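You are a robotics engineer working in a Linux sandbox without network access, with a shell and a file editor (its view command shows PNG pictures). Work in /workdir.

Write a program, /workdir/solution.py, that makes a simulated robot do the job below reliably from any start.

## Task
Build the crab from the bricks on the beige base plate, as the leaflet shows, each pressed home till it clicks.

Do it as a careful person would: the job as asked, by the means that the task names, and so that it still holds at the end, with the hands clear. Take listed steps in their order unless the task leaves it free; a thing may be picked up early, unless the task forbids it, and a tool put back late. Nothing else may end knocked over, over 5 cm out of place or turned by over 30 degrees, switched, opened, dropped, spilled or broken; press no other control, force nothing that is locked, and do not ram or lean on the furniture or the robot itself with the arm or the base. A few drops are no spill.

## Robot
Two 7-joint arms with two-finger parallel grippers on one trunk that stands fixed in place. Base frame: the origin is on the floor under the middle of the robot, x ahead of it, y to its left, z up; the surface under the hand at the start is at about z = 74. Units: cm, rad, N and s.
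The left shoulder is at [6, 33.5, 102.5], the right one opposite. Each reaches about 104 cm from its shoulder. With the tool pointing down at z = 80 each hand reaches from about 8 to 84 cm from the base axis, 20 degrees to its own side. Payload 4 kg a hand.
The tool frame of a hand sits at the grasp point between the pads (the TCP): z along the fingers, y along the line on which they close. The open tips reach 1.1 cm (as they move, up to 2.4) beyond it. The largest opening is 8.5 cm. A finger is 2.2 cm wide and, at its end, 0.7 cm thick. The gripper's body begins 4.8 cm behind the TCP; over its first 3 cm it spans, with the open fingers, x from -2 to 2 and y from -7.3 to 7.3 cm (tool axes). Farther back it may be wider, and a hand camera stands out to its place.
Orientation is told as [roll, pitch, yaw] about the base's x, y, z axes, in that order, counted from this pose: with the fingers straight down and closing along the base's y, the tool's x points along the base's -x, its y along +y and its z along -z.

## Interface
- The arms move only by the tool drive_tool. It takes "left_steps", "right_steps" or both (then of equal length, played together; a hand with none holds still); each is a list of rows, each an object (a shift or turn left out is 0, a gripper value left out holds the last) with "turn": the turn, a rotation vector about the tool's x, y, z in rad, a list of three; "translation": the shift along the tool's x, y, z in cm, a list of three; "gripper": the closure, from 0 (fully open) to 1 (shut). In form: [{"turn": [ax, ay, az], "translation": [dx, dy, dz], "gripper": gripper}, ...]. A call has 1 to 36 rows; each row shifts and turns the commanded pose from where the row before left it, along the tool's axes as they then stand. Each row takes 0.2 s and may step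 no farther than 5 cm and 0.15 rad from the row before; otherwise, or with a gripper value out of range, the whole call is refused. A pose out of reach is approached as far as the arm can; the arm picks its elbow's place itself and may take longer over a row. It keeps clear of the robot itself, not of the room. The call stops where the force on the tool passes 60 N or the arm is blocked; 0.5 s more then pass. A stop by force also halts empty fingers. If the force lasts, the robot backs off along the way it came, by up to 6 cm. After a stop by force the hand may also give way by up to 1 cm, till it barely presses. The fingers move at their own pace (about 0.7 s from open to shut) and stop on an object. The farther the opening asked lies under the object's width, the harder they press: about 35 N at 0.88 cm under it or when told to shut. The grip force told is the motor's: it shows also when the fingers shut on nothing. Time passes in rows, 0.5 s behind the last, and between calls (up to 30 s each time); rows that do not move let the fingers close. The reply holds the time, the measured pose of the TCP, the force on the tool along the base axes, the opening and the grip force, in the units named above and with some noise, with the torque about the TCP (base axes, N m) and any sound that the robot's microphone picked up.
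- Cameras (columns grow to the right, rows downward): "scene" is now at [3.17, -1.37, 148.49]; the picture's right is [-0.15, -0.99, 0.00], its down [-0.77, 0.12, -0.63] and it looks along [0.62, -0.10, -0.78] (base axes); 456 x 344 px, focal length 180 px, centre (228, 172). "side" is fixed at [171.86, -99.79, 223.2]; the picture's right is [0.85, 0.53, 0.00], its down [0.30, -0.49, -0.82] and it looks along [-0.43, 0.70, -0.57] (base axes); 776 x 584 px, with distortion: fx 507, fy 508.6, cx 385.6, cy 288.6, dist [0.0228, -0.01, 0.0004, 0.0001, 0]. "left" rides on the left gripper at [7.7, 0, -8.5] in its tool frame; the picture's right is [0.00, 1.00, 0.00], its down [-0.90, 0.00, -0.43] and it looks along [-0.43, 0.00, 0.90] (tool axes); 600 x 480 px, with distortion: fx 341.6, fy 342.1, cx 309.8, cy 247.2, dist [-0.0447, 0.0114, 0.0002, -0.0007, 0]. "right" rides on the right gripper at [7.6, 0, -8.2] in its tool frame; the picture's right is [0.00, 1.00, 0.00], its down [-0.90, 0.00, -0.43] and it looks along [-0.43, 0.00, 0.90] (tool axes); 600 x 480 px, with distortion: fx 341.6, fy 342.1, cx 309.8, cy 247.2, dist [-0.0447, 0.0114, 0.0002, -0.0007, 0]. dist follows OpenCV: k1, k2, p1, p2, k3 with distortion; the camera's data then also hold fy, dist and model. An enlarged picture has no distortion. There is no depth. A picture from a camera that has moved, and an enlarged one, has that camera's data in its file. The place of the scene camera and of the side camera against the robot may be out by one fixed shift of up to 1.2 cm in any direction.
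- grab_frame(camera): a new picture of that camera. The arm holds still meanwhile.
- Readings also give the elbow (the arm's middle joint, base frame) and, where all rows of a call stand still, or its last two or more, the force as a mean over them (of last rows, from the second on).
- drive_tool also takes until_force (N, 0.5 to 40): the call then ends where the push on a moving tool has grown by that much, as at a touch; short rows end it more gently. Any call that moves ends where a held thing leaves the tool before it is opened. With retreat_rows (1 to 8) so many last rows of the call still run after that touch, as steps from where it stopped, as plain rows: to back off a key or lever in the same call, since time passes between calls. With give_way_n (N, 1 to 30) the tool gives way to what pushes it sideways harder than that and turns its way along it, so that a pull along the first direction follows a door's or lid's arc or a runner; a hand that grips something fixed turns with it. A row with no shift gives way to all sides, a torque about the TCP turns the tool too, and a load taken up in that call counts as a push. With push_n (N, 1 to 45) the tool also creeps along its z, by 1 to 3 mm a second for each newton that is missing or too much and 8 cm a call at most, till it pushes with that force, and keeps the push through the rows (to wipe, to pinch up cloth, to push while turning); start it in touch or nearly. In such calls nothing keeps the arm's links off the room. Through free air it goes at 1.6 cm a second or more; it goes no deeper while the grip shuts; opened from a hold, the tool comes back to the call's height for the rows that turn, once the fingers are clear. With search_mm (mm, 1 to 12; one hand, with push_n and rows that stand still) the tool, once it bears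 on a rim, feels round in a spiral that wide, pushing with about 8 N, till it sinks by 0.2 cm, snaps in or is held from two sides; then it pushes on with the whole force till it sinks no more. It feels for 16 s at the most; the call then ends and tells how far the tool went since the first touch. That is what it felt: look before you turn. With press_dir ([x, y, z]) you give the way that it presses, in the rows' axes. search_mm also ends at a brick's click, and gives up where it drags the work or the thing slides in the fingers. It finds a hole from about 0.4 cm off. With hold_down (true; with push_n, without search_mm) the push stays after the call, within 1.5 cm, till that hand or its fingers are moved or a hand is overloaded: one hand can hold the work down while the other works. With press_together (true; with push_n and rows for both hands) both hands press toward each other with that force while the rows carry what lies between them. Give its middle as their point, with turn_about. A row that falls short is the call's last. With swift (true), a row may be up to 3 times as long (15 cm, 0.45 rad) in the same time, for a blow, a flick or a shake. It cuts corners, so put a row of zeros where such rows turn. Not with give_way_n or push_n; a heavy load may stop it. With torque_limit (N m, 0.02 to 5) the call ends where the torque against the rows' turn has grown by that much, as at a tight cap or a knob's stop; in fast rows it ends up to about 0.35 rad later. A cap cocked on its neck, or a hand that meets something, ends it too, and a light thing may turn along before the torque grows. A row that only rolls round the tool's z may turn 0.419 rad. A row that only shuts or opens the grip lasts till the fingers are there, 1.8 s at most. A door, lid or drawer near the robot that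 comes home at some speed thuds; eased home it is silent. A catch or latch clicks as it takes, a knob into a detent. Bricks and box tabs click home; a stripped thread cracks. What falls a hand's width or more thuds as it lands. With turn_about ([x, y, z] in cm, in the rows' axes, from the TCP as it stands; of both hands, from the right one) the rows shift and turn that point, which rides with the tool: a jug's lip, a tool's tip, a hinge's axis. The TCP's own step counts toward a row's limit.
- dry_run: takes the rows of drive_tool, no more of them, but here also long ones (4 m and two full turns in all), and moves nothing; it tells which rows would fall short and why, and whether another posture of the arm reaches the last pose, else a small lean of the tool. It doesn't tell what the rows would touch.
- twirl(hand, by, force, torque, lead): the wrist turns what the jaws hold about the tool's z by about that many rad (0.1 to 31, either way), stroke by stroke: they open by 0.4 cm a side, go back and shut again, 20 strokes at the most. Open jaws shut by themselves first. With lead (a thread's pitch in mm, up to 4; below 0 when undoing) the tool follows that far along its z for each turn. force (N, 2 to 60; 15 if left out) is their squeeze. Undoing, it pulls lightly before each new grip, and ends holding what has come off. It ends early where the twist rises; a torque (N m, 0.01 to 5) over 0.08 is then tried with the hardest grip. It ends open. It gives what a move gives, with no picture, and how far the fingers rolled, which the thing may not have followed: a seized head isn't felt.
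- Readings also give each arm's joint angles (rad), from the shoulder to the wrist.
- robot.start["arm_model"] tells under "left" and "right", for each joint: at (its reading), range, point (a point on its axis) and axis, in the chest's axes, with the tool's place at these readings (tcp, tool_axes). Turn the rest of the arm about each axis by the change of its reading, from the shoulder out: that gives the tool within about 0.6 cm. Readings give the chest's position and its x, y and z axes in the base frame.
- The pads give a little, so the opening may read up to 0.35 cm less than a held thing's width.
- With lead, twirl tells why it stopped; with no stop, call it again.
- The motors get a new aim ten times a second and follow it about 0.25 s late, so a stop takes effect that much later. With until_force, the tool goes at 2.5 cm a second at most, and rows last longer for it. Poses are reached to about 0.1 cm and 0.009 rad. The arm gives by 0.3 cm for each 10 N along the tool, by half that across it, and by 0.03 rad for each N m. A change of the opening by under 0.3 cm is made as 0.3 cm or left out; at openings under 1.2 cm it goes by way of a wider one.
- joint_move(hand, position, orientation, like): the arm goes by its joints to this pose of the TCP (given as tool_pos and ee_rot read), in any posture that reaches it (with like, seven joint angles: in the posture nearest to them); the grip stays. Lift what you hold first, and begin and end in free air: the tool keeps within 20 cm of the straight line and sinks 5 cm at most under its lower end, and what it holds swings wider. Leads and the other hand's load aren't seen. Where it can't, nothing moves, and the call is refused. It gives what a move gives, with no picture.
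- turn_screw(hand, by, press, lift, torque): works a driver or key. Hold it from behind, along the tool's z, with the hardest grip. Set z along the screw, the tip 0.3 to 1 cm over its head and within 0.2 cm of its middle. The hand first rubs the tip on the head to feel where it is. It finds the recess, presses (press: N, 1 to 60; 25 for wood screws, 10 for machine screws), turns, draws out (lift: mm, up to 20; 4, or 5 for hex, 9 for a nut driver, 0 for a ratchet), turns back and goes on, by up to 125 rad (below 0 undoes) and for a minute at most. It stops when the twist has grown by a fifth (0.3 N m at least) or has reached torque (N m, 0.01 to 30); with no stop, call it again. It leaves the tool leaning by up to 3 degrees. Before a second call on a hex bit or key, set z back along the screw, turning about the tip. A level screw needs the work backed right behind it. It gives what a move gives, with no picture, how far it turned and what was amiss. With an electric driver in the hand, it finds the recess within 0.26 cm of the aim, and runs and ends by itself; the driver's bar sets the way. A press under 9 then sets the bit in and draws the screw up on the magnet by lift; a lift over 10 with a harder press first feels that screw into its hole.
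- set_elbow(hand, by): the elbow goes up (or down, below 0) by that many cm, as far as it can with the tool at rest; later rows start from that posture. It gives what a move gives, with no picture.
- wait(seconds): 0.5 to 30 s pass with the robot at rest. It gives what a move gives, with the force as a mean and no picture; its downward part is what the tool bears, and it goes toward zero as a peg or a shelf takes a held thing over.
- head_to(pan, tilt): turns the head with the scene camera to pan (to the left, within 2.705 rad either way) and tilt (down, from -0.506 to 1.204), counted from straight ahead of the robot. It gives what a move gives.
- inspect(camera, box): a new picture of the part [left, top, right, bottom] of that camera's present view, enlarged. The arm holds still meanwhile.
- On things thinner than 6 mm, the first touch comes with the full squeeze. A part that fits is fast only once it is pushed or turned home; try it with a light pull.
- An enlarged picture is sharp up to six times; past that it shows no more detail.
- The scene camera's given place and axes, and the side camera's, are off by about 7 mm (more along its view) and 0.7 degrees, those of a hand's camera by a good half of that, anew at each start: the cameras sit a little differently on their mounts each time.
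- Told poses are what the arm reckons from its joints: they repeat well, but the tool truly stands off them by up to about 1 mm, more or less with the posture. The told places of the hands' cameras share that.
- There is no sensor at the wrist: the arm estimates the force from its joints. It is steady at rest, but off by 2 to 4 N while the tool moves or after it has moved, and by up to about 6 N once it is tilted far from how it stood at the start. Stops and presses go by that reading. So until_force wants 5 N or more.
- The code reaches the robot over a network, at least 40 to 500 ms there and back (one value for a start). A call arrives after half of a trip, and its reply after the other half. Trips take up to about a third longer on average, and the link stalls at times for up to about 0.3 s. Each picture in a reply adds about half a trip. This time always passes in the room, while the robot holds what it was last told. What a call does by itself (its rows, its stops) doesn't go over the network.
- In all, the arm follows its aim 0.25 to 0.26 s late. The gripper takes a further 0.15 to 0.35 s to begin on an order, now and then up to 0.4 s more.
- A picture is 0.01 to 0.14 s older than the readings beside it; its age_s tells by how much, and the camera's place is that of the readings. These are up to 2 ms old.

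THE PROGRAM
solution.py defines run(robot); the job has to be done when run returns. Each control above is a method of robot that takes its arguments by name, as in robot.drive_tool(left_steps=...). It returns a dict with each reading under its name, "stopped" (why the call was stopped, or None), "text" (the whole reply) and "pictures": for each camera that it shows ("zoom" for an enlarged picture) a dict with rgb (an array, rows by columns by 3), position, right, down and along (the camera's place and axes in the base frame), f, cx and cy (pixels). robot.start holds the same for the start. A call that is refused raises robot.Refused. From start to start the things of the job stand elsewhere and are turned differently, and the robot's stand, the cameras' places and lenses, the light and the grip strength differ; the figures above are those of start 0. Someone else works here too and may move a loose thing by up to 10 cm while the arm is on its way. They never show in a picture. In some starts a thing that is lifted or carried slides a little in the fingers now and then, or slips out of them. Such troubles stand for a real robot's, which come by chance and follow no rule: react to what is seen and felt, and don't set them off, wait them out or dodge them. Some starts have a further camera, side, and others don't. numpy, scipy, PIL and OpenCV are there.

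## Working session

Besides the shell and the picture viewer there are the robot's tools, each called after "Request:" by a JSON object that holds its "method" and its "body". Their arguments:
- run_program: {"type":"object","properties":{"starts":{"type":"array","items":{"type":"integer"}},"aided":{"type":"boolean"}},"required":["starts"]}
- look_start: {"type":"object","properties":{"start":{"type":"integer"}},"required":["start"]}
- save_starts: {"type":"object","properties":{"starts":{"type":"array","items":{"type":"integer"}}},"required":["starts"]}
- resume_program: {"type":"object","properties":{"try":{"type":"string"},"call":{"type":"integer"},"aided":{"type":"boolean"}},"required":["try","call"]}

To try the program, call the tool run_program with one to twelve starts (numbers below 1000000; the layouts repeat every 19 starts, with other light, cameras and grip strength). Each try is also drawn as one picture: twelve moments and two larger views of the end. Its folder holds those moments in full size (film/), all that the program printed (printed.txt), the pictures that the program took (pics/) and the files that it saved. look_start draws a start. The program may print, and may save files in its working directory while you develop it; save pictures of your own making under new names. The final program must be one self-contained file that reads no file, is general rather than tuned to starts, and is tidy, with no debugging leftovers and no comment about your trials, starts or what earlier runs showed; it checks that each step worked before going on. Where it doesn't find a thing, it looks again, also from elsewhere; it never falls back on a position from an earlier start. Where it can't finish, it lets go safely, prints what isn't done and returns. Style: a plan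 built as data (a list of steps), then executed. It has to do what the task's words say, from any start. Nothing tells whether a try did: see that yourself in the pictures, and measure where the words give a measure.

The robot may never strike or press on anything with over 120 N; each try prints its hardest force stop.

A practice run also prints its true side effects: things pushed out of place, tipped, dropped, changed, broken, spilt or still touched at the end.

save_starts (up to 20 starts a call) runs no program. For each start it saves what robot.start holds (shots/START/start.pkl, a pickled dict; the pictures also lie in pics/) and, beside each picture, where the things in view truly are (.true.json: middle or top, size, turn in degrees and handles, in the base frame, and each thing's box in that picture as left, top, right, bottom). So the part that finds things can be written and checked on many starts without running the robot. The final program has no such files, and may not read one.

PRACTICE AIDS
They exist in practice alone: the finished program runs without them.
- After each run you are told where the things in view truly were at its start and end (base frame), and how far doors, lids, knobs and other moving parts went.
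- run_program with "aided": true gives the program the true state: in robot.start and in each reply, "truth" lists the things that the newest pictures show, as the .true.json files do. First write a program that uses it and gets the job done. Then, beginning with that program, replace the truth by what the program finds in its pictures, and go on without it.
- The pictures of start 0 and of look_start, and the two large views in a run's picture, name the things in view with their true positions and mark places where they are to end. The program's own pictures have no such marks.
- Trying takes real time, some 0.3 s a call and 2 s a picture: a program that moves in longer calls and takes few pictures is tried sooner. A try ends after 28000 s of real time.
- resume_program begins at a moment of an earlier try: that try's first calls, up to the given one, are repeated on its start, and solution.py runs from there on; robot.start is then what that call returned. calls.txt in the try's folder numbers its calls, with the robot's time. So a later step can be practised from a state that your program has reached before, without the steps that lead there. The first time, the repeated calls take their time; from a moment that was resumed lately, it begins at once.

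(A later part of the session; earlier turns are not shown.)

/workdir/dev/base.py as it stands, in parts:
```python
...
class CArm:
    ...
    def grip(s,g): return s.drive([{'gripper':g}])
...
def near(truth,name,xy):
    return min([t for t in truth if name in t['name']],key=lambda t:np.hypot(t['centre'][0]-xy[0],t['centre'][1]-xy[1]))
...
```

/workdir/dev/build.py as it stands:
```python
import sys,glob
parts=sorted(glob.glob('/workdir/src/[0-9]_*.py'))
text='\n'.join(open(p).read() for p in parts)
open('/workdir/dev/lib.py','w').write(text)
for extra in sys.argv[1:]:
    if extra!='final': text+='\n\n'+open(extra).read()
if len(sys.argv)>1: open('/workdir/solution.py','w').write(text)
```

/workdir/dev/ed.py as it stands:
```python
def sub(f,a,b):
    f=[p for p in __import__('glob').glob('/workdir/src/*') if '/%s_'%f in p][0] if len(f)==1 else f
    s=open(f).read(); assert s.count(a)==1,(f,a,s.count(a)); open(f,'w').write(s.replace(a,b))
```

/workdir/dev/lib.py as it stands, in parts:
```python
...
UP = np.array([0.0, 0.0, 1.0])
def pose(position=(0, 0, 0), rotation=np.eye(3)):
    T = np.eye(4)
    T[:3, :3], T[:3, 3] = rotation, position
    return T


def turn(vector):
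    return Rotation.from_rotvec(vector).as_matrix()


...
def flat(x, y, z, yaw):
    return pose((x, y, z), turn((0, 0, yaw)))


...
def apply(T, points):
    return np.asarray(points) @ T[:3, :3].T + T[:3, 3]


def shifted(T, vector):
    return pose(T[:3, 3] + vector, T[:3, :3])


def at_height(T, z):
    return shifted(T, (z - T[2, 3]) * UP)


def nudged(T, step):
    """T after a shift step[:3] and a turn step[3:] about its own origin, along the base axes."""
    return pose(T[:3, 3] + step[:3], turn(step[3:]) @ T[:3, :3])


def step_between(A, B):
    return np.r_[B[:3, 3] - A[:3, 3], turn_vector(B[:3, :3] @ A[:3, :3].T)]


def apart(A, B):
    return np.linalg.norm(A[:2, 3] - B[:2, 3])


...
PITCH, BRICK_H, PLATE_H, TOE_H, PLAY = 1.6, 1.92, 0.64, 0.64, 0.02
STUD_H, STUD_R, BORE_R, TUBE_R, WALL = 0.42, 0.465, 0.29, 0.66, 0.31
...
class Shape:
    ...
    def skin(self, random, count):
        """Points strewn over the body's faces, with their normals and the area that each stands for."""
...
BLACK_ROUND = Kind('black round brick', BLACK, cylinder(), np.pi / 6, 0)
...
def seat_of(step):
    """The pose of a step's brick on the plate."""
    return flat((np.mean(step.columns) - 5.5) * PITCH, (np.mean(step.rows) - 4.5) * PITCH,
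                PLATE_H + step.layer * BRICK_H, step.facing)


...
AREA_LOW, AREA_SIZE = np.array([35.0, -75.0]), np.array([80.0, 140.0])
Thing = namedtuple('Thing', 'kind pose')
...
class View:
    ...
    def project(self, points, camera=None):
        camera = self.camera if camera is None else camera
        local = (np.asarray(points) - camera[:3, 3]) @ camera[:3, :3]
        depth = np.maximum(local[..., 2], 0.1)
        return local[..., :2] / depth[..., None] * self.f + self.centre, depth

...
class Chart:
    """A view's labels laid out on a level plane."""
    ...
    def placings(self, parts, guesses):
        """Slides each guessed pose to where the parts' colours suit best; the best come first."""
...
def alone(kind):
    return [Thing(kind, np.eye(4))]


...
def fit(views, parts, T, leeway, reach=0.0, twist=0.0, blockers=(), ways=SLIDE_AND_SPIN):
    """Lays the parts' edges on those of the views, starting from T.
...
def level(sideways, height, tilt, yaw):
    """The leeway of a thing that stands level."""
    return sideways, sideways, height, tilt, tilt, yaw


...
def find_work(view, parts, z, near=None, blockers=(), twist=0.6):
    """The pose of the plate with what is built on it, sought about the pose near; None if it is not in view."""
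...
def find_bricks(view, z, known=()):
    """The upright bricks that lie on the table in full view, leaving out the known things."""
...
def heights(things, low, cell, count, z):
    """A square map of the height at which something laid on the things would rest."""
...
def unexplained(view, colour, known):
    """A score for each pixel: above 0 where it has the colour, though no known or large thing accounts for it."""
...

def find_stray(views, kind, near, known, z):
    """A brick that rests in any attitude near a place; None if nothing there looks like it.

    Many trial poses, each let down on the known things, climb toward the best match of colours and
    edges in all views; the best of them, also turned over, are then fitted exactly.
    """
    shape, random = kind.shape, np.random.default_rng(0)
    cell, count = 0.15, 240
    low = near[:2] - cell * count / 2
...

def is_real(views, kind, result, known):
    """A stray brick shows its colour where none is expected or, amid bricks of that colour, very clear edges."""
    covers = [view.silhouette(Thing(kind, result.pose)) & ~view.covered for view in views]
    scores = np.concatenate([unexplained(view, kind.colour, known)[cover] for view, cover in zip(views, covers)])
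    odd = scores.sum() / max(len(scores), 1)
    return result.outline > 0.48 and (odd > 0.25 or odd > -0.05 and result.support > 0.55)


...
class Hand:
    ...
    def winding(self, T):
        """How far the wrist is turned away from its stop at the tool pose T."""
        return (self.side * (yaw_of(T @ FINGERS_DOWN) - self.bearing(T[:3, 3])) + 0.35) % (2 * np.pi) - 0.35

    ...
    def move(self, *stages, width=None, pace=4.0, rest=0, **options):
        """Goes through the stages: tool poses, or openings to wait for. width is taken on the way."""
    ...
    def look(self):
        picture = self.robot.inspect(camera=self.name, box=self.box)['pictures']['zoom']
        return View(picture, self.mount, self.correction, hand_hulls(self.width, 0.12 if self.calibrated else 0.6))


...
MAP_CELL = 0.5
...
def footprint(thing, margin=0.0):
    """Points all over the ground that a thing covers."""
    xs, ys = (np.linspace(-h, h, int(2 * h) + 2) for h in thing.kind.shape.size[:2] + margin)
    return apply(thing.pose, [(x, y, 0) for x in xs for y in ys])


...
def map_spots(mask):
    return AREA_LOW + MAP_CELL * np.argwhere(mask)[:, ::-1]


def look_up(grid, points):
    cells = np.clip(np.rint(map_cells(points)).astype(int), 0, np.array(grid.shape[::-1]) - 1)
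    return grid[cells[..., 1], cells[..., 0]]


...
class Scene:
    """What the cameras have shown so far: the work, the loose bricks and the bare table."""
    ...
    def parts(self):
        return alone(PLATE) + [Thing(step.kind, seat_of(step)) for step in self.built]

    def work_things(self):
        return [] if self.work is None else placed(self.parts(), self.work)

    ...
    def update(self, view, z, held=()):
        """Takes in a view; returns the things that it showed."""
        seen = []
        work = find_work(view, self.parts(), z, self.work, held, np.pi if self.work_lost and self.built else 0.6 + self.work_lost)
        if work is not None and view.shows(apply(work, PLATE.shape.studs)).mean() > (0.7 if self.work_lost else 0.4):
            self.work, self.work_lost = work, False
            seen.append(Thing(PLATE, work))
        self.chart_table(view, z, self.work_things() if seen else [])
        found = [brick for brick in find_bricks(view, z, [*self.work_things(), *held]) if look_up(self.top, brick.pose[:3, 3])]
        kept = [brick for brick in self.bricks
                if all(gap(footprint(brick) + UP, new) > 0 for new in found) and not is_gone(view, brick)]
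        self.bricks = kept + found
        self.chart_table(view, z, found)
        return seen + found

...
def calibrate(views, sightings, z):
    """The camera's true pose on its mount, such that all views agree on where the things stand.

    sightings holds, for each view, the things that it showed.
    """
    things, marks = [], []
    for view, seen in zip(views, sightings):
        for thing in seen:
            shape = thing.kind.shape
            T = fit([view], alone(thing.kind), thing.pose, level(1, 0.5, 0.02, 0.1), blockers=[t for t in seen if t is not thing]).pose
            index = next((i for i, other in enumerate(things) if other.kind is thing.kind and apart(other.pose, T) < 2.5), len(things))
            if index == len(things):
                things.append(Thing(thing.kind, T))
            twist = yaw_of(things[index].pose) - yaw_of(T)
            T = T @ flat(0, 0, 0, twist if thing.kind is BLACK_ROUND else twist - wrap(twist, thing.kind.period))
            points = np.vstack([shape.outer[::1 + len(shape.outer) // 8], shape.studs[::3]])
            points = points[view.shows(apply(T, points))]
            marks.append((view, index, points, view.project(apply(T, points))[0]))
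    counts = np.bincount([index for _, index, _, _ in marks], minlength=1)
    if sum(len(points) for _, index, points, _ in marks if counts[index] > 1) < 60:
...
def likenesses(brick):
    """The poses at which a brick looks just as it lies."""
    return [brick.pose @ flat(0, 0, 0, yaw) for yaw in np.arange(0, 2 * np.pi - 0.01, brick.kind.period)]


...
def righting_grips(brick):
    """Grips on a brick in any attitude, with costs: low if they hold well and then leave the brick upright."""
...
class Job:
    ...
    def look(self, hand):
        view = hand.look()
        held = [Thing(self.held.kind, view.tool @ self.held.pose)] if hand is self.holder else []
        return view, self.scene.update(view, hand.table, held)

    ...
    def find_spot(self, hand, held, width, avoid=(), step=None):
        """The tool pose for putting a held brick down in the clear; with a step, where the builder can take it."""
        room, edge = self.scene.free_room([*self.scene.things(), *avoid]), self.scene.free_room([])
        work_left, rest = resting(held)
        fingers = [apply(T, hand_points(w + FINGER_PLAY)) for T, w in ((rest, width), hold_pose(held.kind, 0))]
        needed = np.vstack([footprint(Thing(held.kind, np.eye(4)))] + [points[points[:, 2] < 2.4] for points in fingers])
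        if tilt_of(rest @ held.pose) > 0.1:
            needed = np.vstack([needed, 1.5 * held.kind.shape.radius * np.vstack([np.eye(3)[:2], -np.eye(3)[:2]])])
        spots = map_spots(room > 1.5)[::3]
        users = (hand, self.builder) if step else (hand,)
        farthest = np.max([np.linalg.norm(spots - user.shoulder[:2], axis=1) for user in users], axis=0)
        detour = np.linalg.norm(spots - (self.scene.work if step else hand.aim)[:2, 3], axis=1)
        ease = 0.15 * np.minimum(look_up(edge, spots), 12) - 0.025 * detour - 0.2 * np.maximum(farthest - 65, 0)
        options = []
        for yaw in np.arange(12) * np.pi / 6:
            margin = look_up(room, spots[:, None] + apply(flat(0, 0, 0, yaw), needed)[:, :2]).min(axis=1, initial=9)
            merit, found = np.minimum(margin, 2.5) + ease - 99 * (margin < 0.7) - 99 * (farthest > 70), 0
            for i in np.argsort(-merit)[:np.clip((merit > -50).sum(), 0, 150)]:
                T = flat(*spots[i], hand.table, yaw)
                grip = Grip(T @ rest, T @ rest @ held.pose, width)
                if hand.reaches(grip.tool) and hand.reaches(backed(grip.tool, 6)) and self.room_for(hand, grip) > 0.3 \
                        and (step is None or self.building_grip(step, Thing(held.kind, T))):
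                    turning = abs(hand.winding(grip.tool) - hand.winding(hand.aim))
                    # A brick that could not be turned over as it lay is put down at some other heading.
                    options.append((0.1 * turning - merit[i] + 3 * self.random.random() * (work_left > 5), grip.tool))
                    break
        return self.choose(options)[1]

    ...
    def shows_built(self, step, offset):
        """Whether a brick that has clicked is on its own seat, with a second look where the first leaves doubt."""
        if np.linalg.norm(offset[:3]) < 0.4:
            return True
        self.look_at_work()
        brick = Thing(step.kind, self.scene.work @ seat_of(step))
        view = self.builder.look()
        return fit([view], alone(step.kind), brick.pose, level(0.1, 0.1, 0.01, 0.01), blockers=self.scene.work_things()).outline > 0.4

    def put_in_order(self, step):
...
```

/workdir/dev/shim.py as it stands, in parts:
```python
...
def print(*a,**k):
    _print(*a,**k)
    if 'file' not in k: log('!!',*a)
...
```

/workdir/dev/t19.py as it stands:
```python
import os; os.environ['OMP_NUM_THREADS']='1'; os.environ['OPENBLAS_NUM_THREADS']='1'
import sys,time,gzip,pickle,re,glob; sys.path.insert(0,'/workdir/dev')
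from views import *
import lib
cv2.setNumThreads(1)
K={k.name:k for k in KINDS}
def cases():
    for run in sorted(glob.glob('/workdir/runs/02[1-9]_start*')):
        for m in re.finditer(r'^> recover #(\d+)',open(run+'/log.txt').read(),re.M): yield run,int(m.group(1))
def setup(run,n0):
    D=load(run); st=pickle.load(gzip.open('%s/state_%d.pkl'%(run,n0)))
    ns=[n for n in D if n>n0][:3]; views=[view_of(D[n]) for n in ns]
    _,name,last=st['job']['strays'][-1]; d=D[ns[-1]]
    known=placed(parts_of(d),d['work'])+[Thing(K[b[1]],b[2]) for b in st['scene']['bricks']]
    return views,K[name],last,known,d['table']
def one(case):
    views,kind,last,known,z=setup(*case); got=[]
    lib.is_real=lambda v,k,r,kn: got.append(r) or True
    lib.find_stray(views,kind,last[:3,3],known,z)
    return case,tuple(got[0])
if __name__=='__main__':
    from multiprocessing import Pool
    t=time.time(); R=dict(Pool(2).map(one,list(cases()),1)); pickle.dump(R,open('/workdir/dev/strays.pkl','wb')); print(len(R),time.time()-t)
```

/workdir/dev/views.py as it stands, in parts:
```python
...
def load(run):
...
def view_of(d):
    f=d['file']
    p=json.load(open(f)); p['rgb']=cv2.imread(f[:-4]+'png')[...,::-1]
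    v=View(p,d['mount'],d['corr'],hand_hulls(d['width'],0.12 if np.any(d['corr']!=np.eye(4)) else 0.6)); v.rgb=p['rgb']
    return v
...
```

View /workdir/dev/leaflet.png

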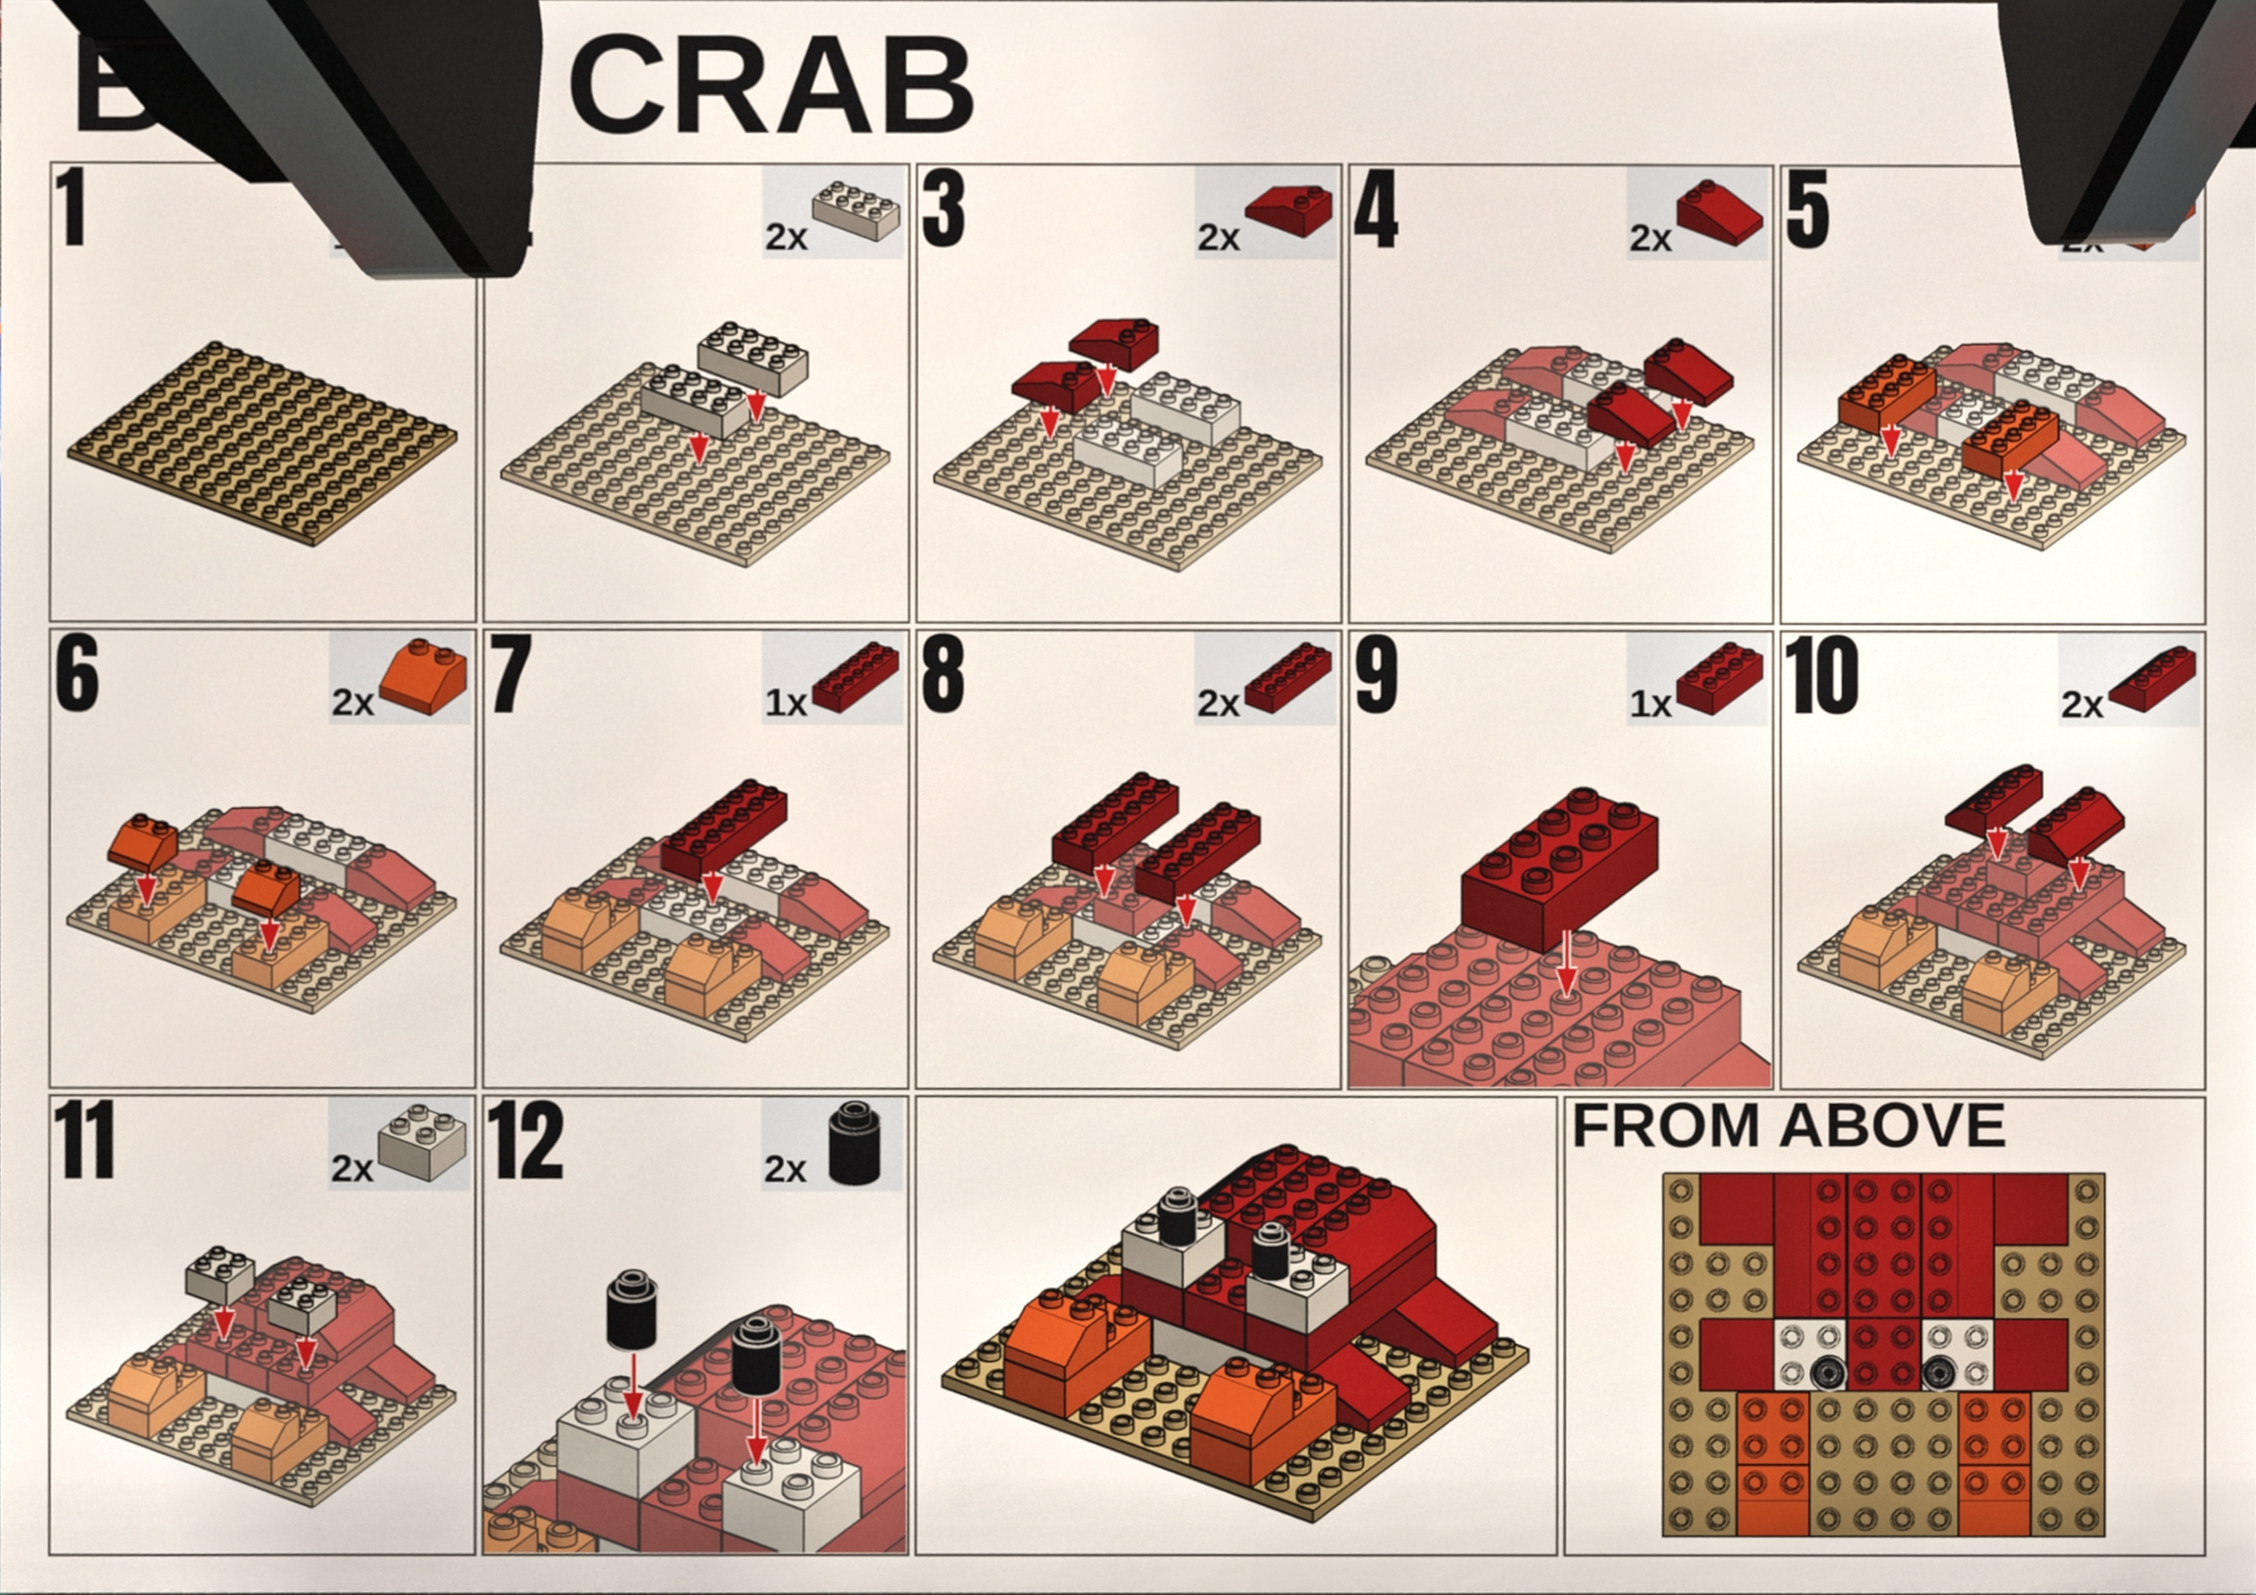

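```bash
cd /workdir && python - <<'E'
import pickle,cv2,numpy as np
ref,tiles=pickle.load(open('/tmp/tiles.pkl','rb'))
c=[t[405:595,340:840].copy() for t in tiles]
for i,t in enumerate(c): cv2.putText(t,str(i),(5,30),0,1,(255,0,0),2)
cv2.imwrite('dev/a.png',cv2.resize(np.vstack([np.hstack(c[i:i+4]) for i in range(0,16,4)]),None,fx=.85,fy=.85,interpolation=cv2.INTER_AREA))
E
```

```text
(no output)
```

View /workdir/dev/a.png

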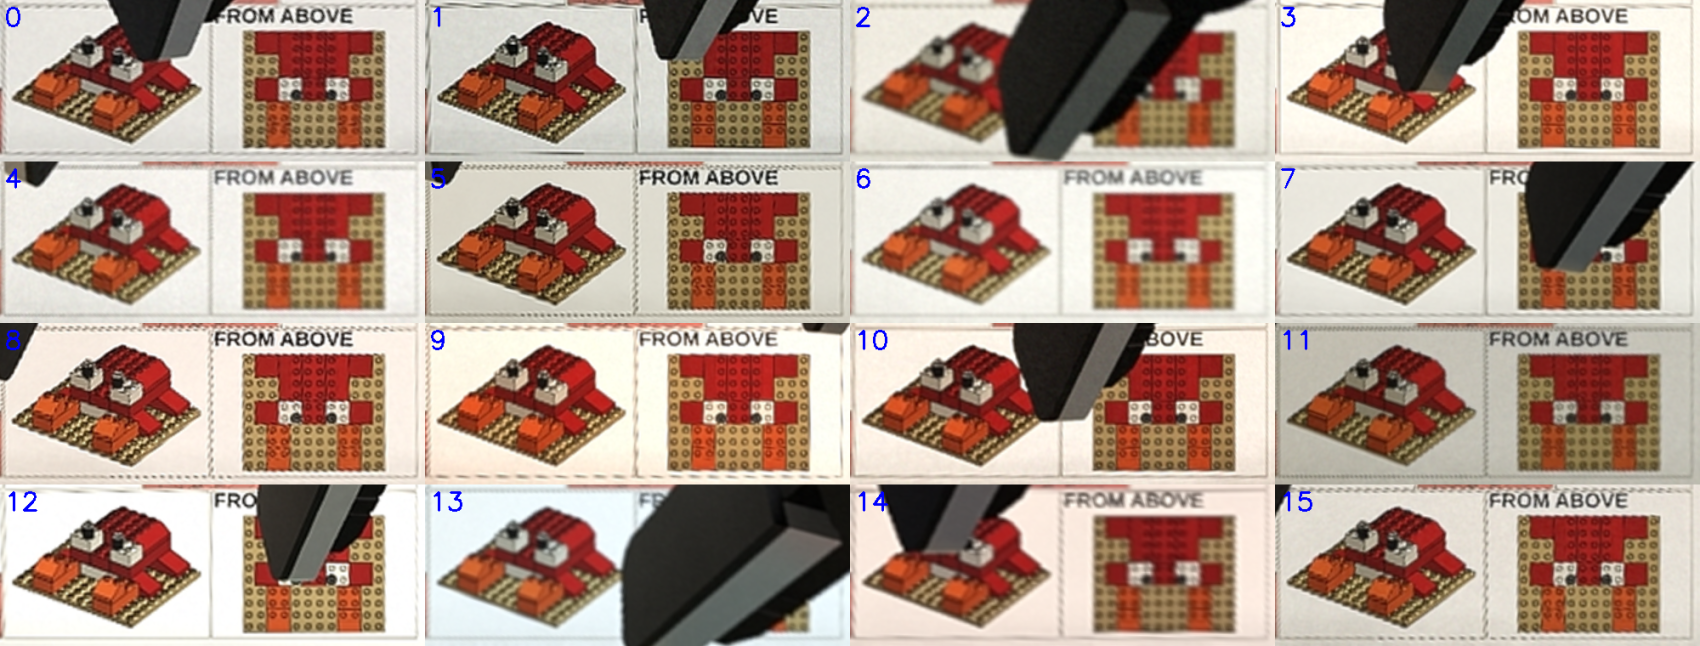

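```bash
cd /workdir; awk 'length>120{print FILENAME":"FNR":"length": "$0}' src/* | sed 's/^src\///; s/_[a-z]*\.py//'
```

```text
1:110:124:         circles = [(stud, UP, STUD_R, BORE_R) for stud in self.studs] + [((x, y, 0), -UP, TUBE_R, STUD_R) for x, y in tubes]
1:131:123:     tubes = [((i - nx / 2) * PITCH, (j - ny / 2) * PITCH) for i in range(1, nx) for j in range(1, ny) if height == BRICK_H]
2:186:137:         merits = [strength[rows, np.clip(np.rint(2 * chunk @ self.jacobian[rows].T).astype(int) + self.half, 0, 2 * self.half)] @ weights
2:229:127:         T = nudged(T, np.linalg.solve(weighted @ jacobian + stiffness, weighted @ offset - stiffness @ step_between(start, T)))
2:263:125:     guess = chart.placings(parts, [nudged(guesses[0], np.array([0, 0, 0, 0, 0, a])) for a in np.linspace(-0.04, 0.04, 5)])[0]
2:293:129:                 chart = Chart(view, z + 1, AREA_LOW + cell * np.array([x0, y0]), cell * np.array(blob.shape[::-1]), cell, labels)
2:344:131:         ground = np.where((abs(local[..., :2]) < kind.shape.size[:2] - 0.2).all(axis=2), np.maximum(ground, T[2, 3] + top), ground)
2:413:135:     lying = Rotation.concatenate([Rotation.align_vectors([-UP], [plane[:3]])[0] for plane in shape.planes] + [Rotation.identity()] * 3)
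2:415:127:         Rotation.from_rotvec(random.uniform(-np.pi, np.pi, (trials, 1)) * UP) * lying[random.integers(len(lying), size=trials)]
2:433:142:     results = [fit(views, alone(kind), T @ pose(rotation=flip) @ pose(-middle), (0.5, 0.5, 0.5, 0.15, 0.15, 0.15 * (kind is not BLACK_ROUND)),
3:17:121:     pad = [(half - margin, tip + margin / 2), (half + 0.75 + margin, tip + margin / 2), (half + 1.5 + margin, tip - 1.2),
3:131:124:         return not self.move(at_height(aim, self.aim[2, 3] - 0.1), shifted(aim, -beyond * UP), pace=0.35, until_force=force)
3:139:121:         """Pushes down till a brick clicks, the force reaches the limit or the tool has gone this far; then eases off."""
4:71:130:         work = find_work(view, self.parts(), z, self.work, held, np.pi if self.work_lost and self.built else 0.6 + self.work_lost)
4:76:127:         found = [brick for brick in find_bricks(view, z, [*self.work_things(), *held]) if look_up(self.top, brick.pose[:3, 3])]
4:99:129:         return min(*gaps, look_up(self.to_tall, points).min(), look_up(self.to_low, points[points[:, 2] < z + 3]).min(initial=9))
4:111:124:         votes = sum(Chart(view, z + 1, AREA_LOW, AREA_SIZE, MAP_CELL, mark).labels == 1 for view, mark in zip(views, marks))
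4:113:126:         spots = [spot for spot in map_spots(votes > 0.15) if all(np.linalg.norm(spot - old[:2]) > 4 for old in self.searched)]
4:132:135:             T = fit([view], alone(thing.kind), thing.pose, level(1, 0.5, 0.02, 0.1), blockers=[t for t in seen if t is not thing]).pose
4:133:135:             index = next((i for i, other in enumerate(things) if other.kind is thing.kind and apart(other.pose, T) < 2.5), len(things))
4:147:124:         errors = [view.project(apply(flat(*places[index, :2], z, places[index, 2]), points), view.told @ correction)[0] - uv
6:131:124:         place = np.median(own, axis=0) if own and hand is not self.builder and self.setbacks < 2 else self.scene.work[:3, 3]
6:255:123:             holds = [(spin, slide * x) for spin in (0, np.pi) for slide in (0, -0.3, 0.3) if not (kind.hold and slide > 0)]
6:258:121:             for T, (spin, slide) in itertools.product(likenesses(brick) if kind.period < np.pi else [brick.pose], holds):
6:263:123:                     effort = width + abs(hand.winding(grip.tool) - hand.winding(hand.aim)) + 4 * (hand is not self.builder)
6:347:121:         needed = np.vstack([footprint(Thing(held.kind, np.eye(4)))] + [points[points[:, 2] < 2.4] for points in fingers])
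6:479:122:         for (cost, plain), hand in itertools.product(sorted(righting_grips(brick), key=lambda item: item[0]), self.hands):
6:555:125:                     for i, aside in enumerate(np.linspace(reach, -reach, count)) for along in (-reach / 3, reach / 3, reach)]
6:592:121:         return step_between(np.eye(4), np.linalg.inv(seat) @ result.pose) if result.outline > 0.4 else np.full(6, np.inf)
6:626:134:         return fit([view], alone(step.kind), brick.pose, level(0.1, 0.1, 0.01, 0.01), blockers=self.scene.work_things()).outline > 0.4
```

```bash
cd /workdir && python dev/build.py && cp dev/lib.py dev/lib_old.py && cat > /tmp/tidy.py <<'E'
import sys; sys.path.insert(0,'/workdir/dev')
from ed import sub
sub('1',"""        circles = [(stud, UP, STUD_R, BORE_R) for stud in self.studs] + [((x, y, 0), -UP, TUBE_R, STUD_R) for x, y in tubes]
""","""        circles = [(stud, UP, STUD_R, BORE_R) for stud in self.studs]
        circles += [((x, y, 0), -UP, TUBE_R, STUD_R) for x, y in tubes]
""")
sub('1',"""    tubes = [((i - nx / 2) * PITCH, (j - ny / 2) * PITCH) for i in range(1, nx) for j in range(1, ny) if height == BRICK_H]
""","""    tubes = [((i - nx / 2) * PITCH, (j - ny / 2) * PITCH)
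             for i in range(1, nx) for j in range(1, ny) if height == BRICK_H]
""")
sub('2',"""        merits = [strength[rows, np.clip(np.rint(2 * chunk @ self.jacobian[rows].T).astype(int) + self.half, 0, 2 * self.half)] @ weights
                  for chunk in np.array_split(steps, 1 + len(steps) // 1000)]
""","""        merits = []
        for chunk in np.array_split(steps, 1 + len(steps) // 1000):
            columns = np.rint(2 * chunk @ self.jacobian[rows].T).astype(int) + self.half
            merits.append(strength[rows, np.clip(columns, 0, 2 * self.half)] @ weights)
""")
sub('2',"""        T = nudged(T, np.linalg.solve(weighted @ jacobian + stiffness, weighted @ offset - stiffness @ step_between(start, T)))
""","""        pull = weighted @ offset - stiffness @ step_between(start, T)
        T = nudged(T, np.linalg.solve(weighted @ jacobian + stiffness, pull))
""")
sub('2',"""    guess = chart.placings(parts, [nudged(guesses[0], np.array([0, 0, 0, 0, 0, a])) for a in np.linspace(-0.04, 0.04, 5)])[0]
""","""    guess = chart.placings(parts, [guesses[0] @ flat(0, 0, 0, yaw) for yaw in np.linspace(-0.04, 0.04, 5)])[0]
""")
sub('2',"""                chart = Chart(view, z + 1, AREA_LOW + cell * np.array([x0, y0]), cell * np.array(blob.shape[::-1]), cell, labels)
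""","""                low, size = AREA_LOW + cell * np.array([x0, y0]), cell * np.array(blob.shape[::-1])
                chart = Chart(view, z + 1, low, size, cell, labels)
""")
sub('2',"""        ground = np.where((abs(local[..., :2]) < kind.shape.size[:2] - 0.2).all(axis=2), np.maximum(ground, T[2, 3] + top), ground)
""","""        under = (abs(local[..., :2]) < kind.shape.size[:2] - 0.2).all(axis=2)
        ground = np.where(under, np.maximum(ground, T[2, 3] + top), ground)
""")
s=open('/workdir/src/2_vision.py').read()
a=s.index("def find_stray("); b=s.index("def is_real(")
s=s[:a]+'''class StraySearch:
    """Trial poses of a brick, each let down on the known things, climb toward the best match with some views."""

    CELL, COUNT = 0.15, 240

    def __init__(self, views, kind, near, known, z):
        self.views, self.shape, self.near, self.random = views, kind.shape, near[:2], np.random.default_rng(0)
        self.low = self.near - self.CELL * self.COUNT / 2
        self.ground = heights(known, self.low, self.CELL, self.COUNT, z)
        body = self.shape.body_samples
        self.rim = np.r_[:body:max(1, body // 90), body:len(self.shape.points):8]
        self.skin, self.normals, self.areas = self.shape.skin(self.random, 90)
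        self.pictures = [self.layers(view, kind, known) for view in views]

    @staticmethod
    def layers(view, kind, known):
        """For each pixel: how well its colour suits the brick, and the strength and heading of its edge."""
        gx, gy = (cv2.Sobel(view.smooth, cv2.CV_32F, *order) / 8 for order in ((1, 0), (0, 1)))
        tensor = np.dstack([(gx * gx).sum(axis=2), (gx * gy).sum(axis=2), (gy * gy).sum(axis=2)])
        tensor /= (tensor[..., 0] + tensor[..., 2] + 60)[..., None]
        layers = np.dstack([unexplained(view, kind.colour, known), tensor * ~view.covered[..., None]])
        return np.pad(cv2.GaussianBlur(layers, (0, 0), 1.2), ((1, 1), (1, 1), (0, 0)))

    def judge(self, xy, rotations):
        """The middles of the trial bricks once let down, and their merits."""
        def turned(vectors):
            return vectors.astype(np.float32) @ rotations.transpose(0, 2, 1).astype(np.float32)

        def read(view, picture, points):
            uv = np.clip(np.rint(view.project(points)[0]).astype(int) + 1, 0, np.array(picture.shape[1::-1]) - 1)
            return picture[uv[..., 1], uv[..., 0]]

        shape, rim, middle = self.shape, self.rim, self.shape.size * UP / 2
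        edge, faces = turned(shape.points[rim] - middle), turned(self.normals)
        cells = np.clip(np.rint((edge[..., :2] + (xy - self.low)[:, None]) / self.CELL).astype(int), 0, self.COUNT - 1)
        centres = np.c_[xy, (self.ground[cells[..., 1], cells[..., 0]] - edge[..., 2]).max(axis=1)]
        edge, surface = edge + centres[:, None], turned(self.skin - middle) + centres[:, None]
        merit = 0
        for view, picture in zip(self.views, self.pictures):
            sight = (view.eye - centres) / np.linalg.norm(view.eye - centres, axis=1)[:, None]
            facing = np.maximum(faces @ sight[..., None], 0)[..., 0]
            merit += (facing * read(view, picture, surface)[..., 0]) @ self.areas
            local = (sight[:, None] @ rotations)[:, 0]
            front1, front2 = local @ shape.face1[rim].T > 0, local @ shape.face2[rim].T > 0
            shown = front1 | (front2 & (rim < shape.body_samples))
            along = view.project(edge + 0.01 * turned(shape.tangents[rim]))[0] - view.project(edge)[0]
            tx, ty = np.moveaxis(along / (np.linalg.norm(along, axis=2)[..., None] + 1e-9), 2, 0)
            _, gxx, gxy, gyy = np.moveaxis(read(view, picture, edge), 2, 0)
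            across = ty * ty * gxx - 2 * tx * ty * gxy + tx * tx * gyy
            merit += (shown * (across - 0.15)).mean(axis=1) * self.areas.sum() * 0.6
        return centres, merit

    def judge_all(self, xy, turns):
        results = [self.judge(xy[i:i + 1500], turns[i:i + 1500].as_matrix()) for i in range(0, len(xy), 1500)]
        return (np.concatenate(column) for column in zip(*results))

    def best_poses(self, trials=24000, brood=6000):
        """Poses about the brick's middle, the best first."""
        random = self.random
        on_faces = [Rotation.align_vectors([-UP], [plane[:3]])[0] for plane in self.shape.planes]
        lying = Rotation.concatenate(on_faces + [Rotation.identity()] * 3)
        leans = Rotation.from_rotvec(random.normal(0, 0.4, (trials, 3)) * (random.random((trials, 1)) < 0.4))
        headings = Rotation.from_rotvec(random.uniform(-np.pi, np.pi, (trials, 1)) * UP)
        turns = leans * headings * lying[random.integers(len(lying), size=trials)]
        centres, merit = self.judge_all(self.near + random.normal(0, 4, (trials, 2)), turns)
        for spread, keep in zip(np.geomspace(0.7, 0.08, 14), np.geomspace(600, 60, 14).astype(int)):
            parents = np.repeat(np.argsort(-merit)[:keep], brood // keep)
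            jolts = random.normal(0, spread, (len(parents), 5)) * (random.random((len(parents), 5)) < 0.6)
            jolts[::brood // keep] = 0
            turns = Rotation.from_rotvec(jolts[:, 2:] / (self.shape.radius + 0.5)) * turns[parents]
            centres, merit = self.judge_all(centres[parents, :2] + jolts[:, :2], turns)
            winners = merit.reshape(keep, -1).argmax(axis=1) + np.arange(keep) * (brood // keep)
            centres, merit, turns = centres[winners], merit[winners], turns[winners]
        return [pose(centres[i], turns[i].as_matrix()) for i in np.argsort(-merit)]


def find_stray(views, kind, near, known, z):
    """A brick that rests in any attitude near a place; None if nothing there looks like it."""
    starts = []
    for T in StraySearch(views, kind, near, known, z).best_poses():
        if len(starts) < 6 and all(np.linalg.norm(step_between(T, other)) > 0.5 for other in starts):
            starts.append(T)
    flips = [pose(rotation=turn(vector)) @ pose(-kind.shape.size * UP / 2) for vector in (0 * UP, *np.pi * np.eye(3))]
    leeway = (0.5, 0.5, 0.5, 0.15, 0.15, 0.15 * (kind is not BLACK_ROUND))
    result = max((fit(views, alone(kind), T @ flip, leeway, blockers=known) for T in starts for flip in flips),
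                 key=lambda result: result.evidence)
    return Thing(kind, result.pose) if is_real(views, kind, result, known) else None


'''+s[b:]
open('/workdir/src/2_vision.py','w').write(s)
sub('3',"""    pad = [(half - margin, tip + margin / 2), (half + 0.75 + margin, tip + margin / 2), (half + 1.5 + margin, tip - 1.2),
           (half + 2.0 + margin, tip - 3.9), (half - margin, tip - 3.9)]
""","""    pad = [(half - margin, tip + margin / 2), (half + 0.75 + margin, tip + margin / 2),
           (half + 1.5 + margin, tip - 1.2), (half + 2.0 + margin, tip - 3.9), (half - margin, tip - 3.9)]
""")
sub('3',"""        return not self.move(at_height(aim, self.aim[2, 3] - 0.1), shifted(aim, -beyond * UP), pace=0.35, until_force=force)
""","""        over, end = at_height(aim, self.aim[2, 3] - 0.1), shifted(aim, -beyond * UP)
        return not self.move(over, end, pace=0.35, until_force=force)
""")
sub('3',"Pushes down till a brick clicks, the force reaches the limit or the tool has gone this far; then eases off.","Pushes down till a brick clicks or the force or the travel is reached; then eases off.")
sub('4',"""        seen = []
        work = find_work(view, self.parts(), z, self.work, held, np.pi if self.work_lost and self.built else 0.6 + self.work_lost)
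""","""        seen, twist = [], np.pi if self.work_lost and self.built else 0.6 + self.work_lost
        work = find_work(view, self.parts(), z, self.work, held, twist)
""")
sub('4',"""        found = [brick for brick in find_bricks(view, z, [*self.work_things(), *held]) if look_up(self.top, brick.pose[:3, 3])]
""","""        found = [brick for brick in find_bricks(view, z, [*self.work_things(), *held])
                 if look_up(self.top, brick.pose[:3, 3])]
""")
sub('4',"""        return min(*gaps, look_up(self.to_tall, points).min(), look_up(self.to_low, points[points[:, 2] < z + 3]).min(initial=9))
""","""        low_points = points[points[:, 2] < z + 3]
        return min(*gaps, look_up(self.to_tall, points).min(), look_up(self.to_low, low_points).min(initial=9))
""")
sub('4',"""        votes = sum(Chart(view, z + 1, AREA_LOW, AREA_SIZE, MAP_CELL, mark).labels == 1 for view, mark in zip(views, marks))
""","""        votes = sum(Chart(view, z + 1, AREA_LOW, AREA_SIZE, MAP_CELL, mark).labels == 1
                    for view, mark in zip(views, marks))
""")
sub('4',"""        spots = [spot for spot in map_spots(votes > 0.15) if all(np.linalg.norm(spot - old[:2]) > 4 for old in self.searched)]
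""","""        spots = [spot for spot in map_spots(votes > 0.15)
                 if all(np.linalg.norm(spot - old[:2]) > 4 for old in self.searched)]
""")
sub('4',"""            shape = thing.kind.shape
            T = fit([view], alone(thing.kind), thing.pose, level(1, 0.5, 0.02, 0.1), blockers=[t for t in seen if t is not thing]).pose
            index = next((i for i, other in enumerate(things) if other.kind is thing.kind and apart(other.pose, T) < 2.5), len(things))
""","""            shape, others = thing.kind.shape, [other for other in seen if other is not thing]
            T = fit([view], alone(thing.kind), thing.pose, level(1, 0.5, 0.02, 0.1), blockers=others).pose
            same = [i for i, other in enumerate(things) if other.kind is thing.kind and apart(other.pose, T) < 2.5]
            index = same[0] if same else len(things)
""")
sub('4',"""        errors = [view.project(apply(flat(*places[index, :2], z, places[index, 2]), points), view.told @ correction)[0] - uv
""","""        poses = [flat(px, py, z, yaw) for px, py, yaw in places]
        errors = [view.project(apply(poses[index], points), view.told @ correction)[0] - uv
""")
sub('6',"""        place = np.median(own, axis=0) if own and hand is not self.builder and self.setbacks < 2 else self.scene.work[:3, 3]
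""","""        by_bricks = own and hand is not self.builder and self.setbacks < 2
        place = np.median(own, axis=0) if by_bricks else self.scene.work[:3, 3]
""")
sub('6',"""            holds = [(spin, slide * x) for spin in (0, np.pi) for slide in (0, -0.3, 0.3) if not (kind.hold and slide > 0)]
""","""            slides = (0, -0.3) if kind.hold else (0, -0.3, 0.3)
            holds = [(spin, slide * x) for spin in (0, np.pi) for slide in slides]
""")
sub('6',"""            for T, (spin, slide) in itertools.product(likenesses(brick) if kind.period < np.pi else [brick.pose], holds):
""","""            poses = likenesses(brick) if kind.period < np.pi else [brick.pose]
            for T, (spin, slide) in itertools.product(poses, holds):
""")
sub('6',"""                    effort = width + abs(hand.winding(grip.tool) - hand.winding(hand.aim)) + 4 * (hand is not self.builder)
""","""                    turning = abs(hand.winding(grip.tool) - hand.winding(hand.aim))
                    effort = width + turning + 4 * (hand is not self.builder)
""")
sub('6',"""        needed = np.vstack([footprint(Thing(held.kind, np.eye(4)))] + [points[points[:, 2] < 2.4] for points in fingers])
""","""        needed = np.vstack([footprint(*alone(held.kind))] + [points[points[:, 2] < 2.4] for points in fingers])
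""")
sub('6',"""        for (cost, plain), hand in itertools.product(sorted(righting_grips(brick), key=lambda item: item[0]), self.hands):
""","""        for (cost, plain), hand in itertools.product(righting_grips(brick), self.hands):
""")
sub('6',"""                    for i, aside in enumerate(np.linspace(reach, -reach, count)) for along in (-reach / 3, reach / 3, reach)]
""","""                    for i, aside in enumerate(np.linspace(reach, -reach, count))
                    for along in (-reach / 3, reach / 3, reach)]
""")
sub('6',"""        return step_between(np.eye(4), np.linalg.inv(seat) @ result.pose) if result.outline > 0.4 else np.full(6, np.inf)
""","""        offset = step_between(np.eye(4), np.linalg.inv(seat) @ result.pose)
        return offset if result.outline > 0.4 else np.full(6, np.inf)
""")
sub('6',"""        brick = Thing(step.kind, self.scene.work @ seat_of(step))
        view = self.builder.look()
        return fit([view], alone(step.kind), brick.pose, level(0.1, 0.1, 0.01, 0.01), blockers=self.scene.work_things()).outline > 0.4
""","""        seat, leeway = self.scene.work @ seat_of(step), level(0.1, 0.1, 0.01, 0.01)
        result = fit([self.builder.look()], alone(step.kind), seat, leeway, blockers=self.scene.work_things())
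        return result.outline > 0.4
""")
E
python /tmp/tidy.py && python dev/build.py && awk 'length>120{print FILENAME":"FNR":"length": "$0}' src/*; cat > dev/t25.py <<'E'
# regression: new lib against dev/lib_old.py
import sys; sys.path.insert(0,'/workdir/dev')
from t19 import *
import lib_old as O
cs=list(cases())[-12::4]
for case in cs:
    views,kind,last,known,z=setup(*case)
    conv=lambda t: O.Thing({k.name:k for k in O.KINDS+[O.PLATE]}[t.kind.name],t.pose)
    a=lib.find_stray(views,kind,last[:3,3],known,z); b=O.find_stray(views,conv(Thing(kind,last)).kind,last[:3,3],[conv(t) for t in known],z)
    print(case,kind.name,a and b and abs(a.pose-b.pose).max(),a is None,b is None)
D=load('/workdir/runs/024_start11'); ns=sorted(D)[2:5]
out=[]
for M in (lib,O):
    views=[view_of(D[n]) for n in ns]; sc=M.Scene(); seen=[sc.update(v,74.05) for v in views]
    out.append((M.calibrate(views,seen,74.05),sc.work,len(sc.bricks)))
print(abs(out[0][0]-out[1][0]).max(),abs(out[0][1]-out[1][1]).max(),out[0][2],out[1][2])
E
python dev/t25.py
```

```text
('/workdir/runs/024_start15', 618) white 2x2 brick 0.0 False False
('/workdir/runs/024_start15', 716) white 2x2 brick None True True
('/workdir/runs/024_start15', 797) white 2x2 brick None True TrueTraceback (most recent call last):
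  File "/workdir/dev/t25.py", line 16, in <module>
    print(abs(out[0][0]-out[1][0]).max(),abs(out[0][1]-out[1][1]).max(),out[0][2],out[1][2])
                                             ~~~~~~~~~^~~~~~~~~~
TypeError: unsupported operand type(s) for -: 'NoneType' and 'NoneType'
```

```bash
cd /workdir && sed -i 's/cs=list(cases())\[-12::4\]/cs=[]/; s/sorted(D)\[2:5\]/sorted(D)[5:8]/' dev/t25.py && python dev/t25.py && python - <<'E'
# unused names
import ast,re
src=open('/workdir/dev/lib.py').read(); tree=ast.parse(src)
names=[n.name for n in ast.walk(tree) if isinstance(n,(ast.FunctionDef,ast.ClassDef))]
names+=[t.id for n in tree.body if isinstance(n,ast.Assign) for tt in n.targets for t in ast.walk(tt) if isinstance(t,ast.Name)]
print([n for n in names if len(re.findall(r'\b%s\b'%n,src))<2])
import builtins,symtable
def walk(t):
    for s in t.get_symbols():
        if s.is_global() and s.is_referenced(): yield s.get_name()
    for c in t.get_children(): yield from walk(c)
top=symtable.symtable(src,'x','exec'); defined={s.get_name() for s in top.get_symbols() if s.is_assigned() or s.is_imported() or s.is_namespace()}
print({n for n in walk(top) if n not in defined and not hasattr(builtins,n)})
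attrs=set(re.findall(r'self\.(\w+)\(',src)); print({a for a in attrs if 'def '+a not in src})
E
python dev/build.py dev/shim.py; tail -3 solution.py
```

```text
0.0 0.0 4 4
['run']
set()
set()
    try: _run(SPY)
    except Exception: log(traceback.format_exc())
    log('end #%d %.0fs real, cpu %.0f'%(SPY.n,time.time()-T0,time.process_time()))
```

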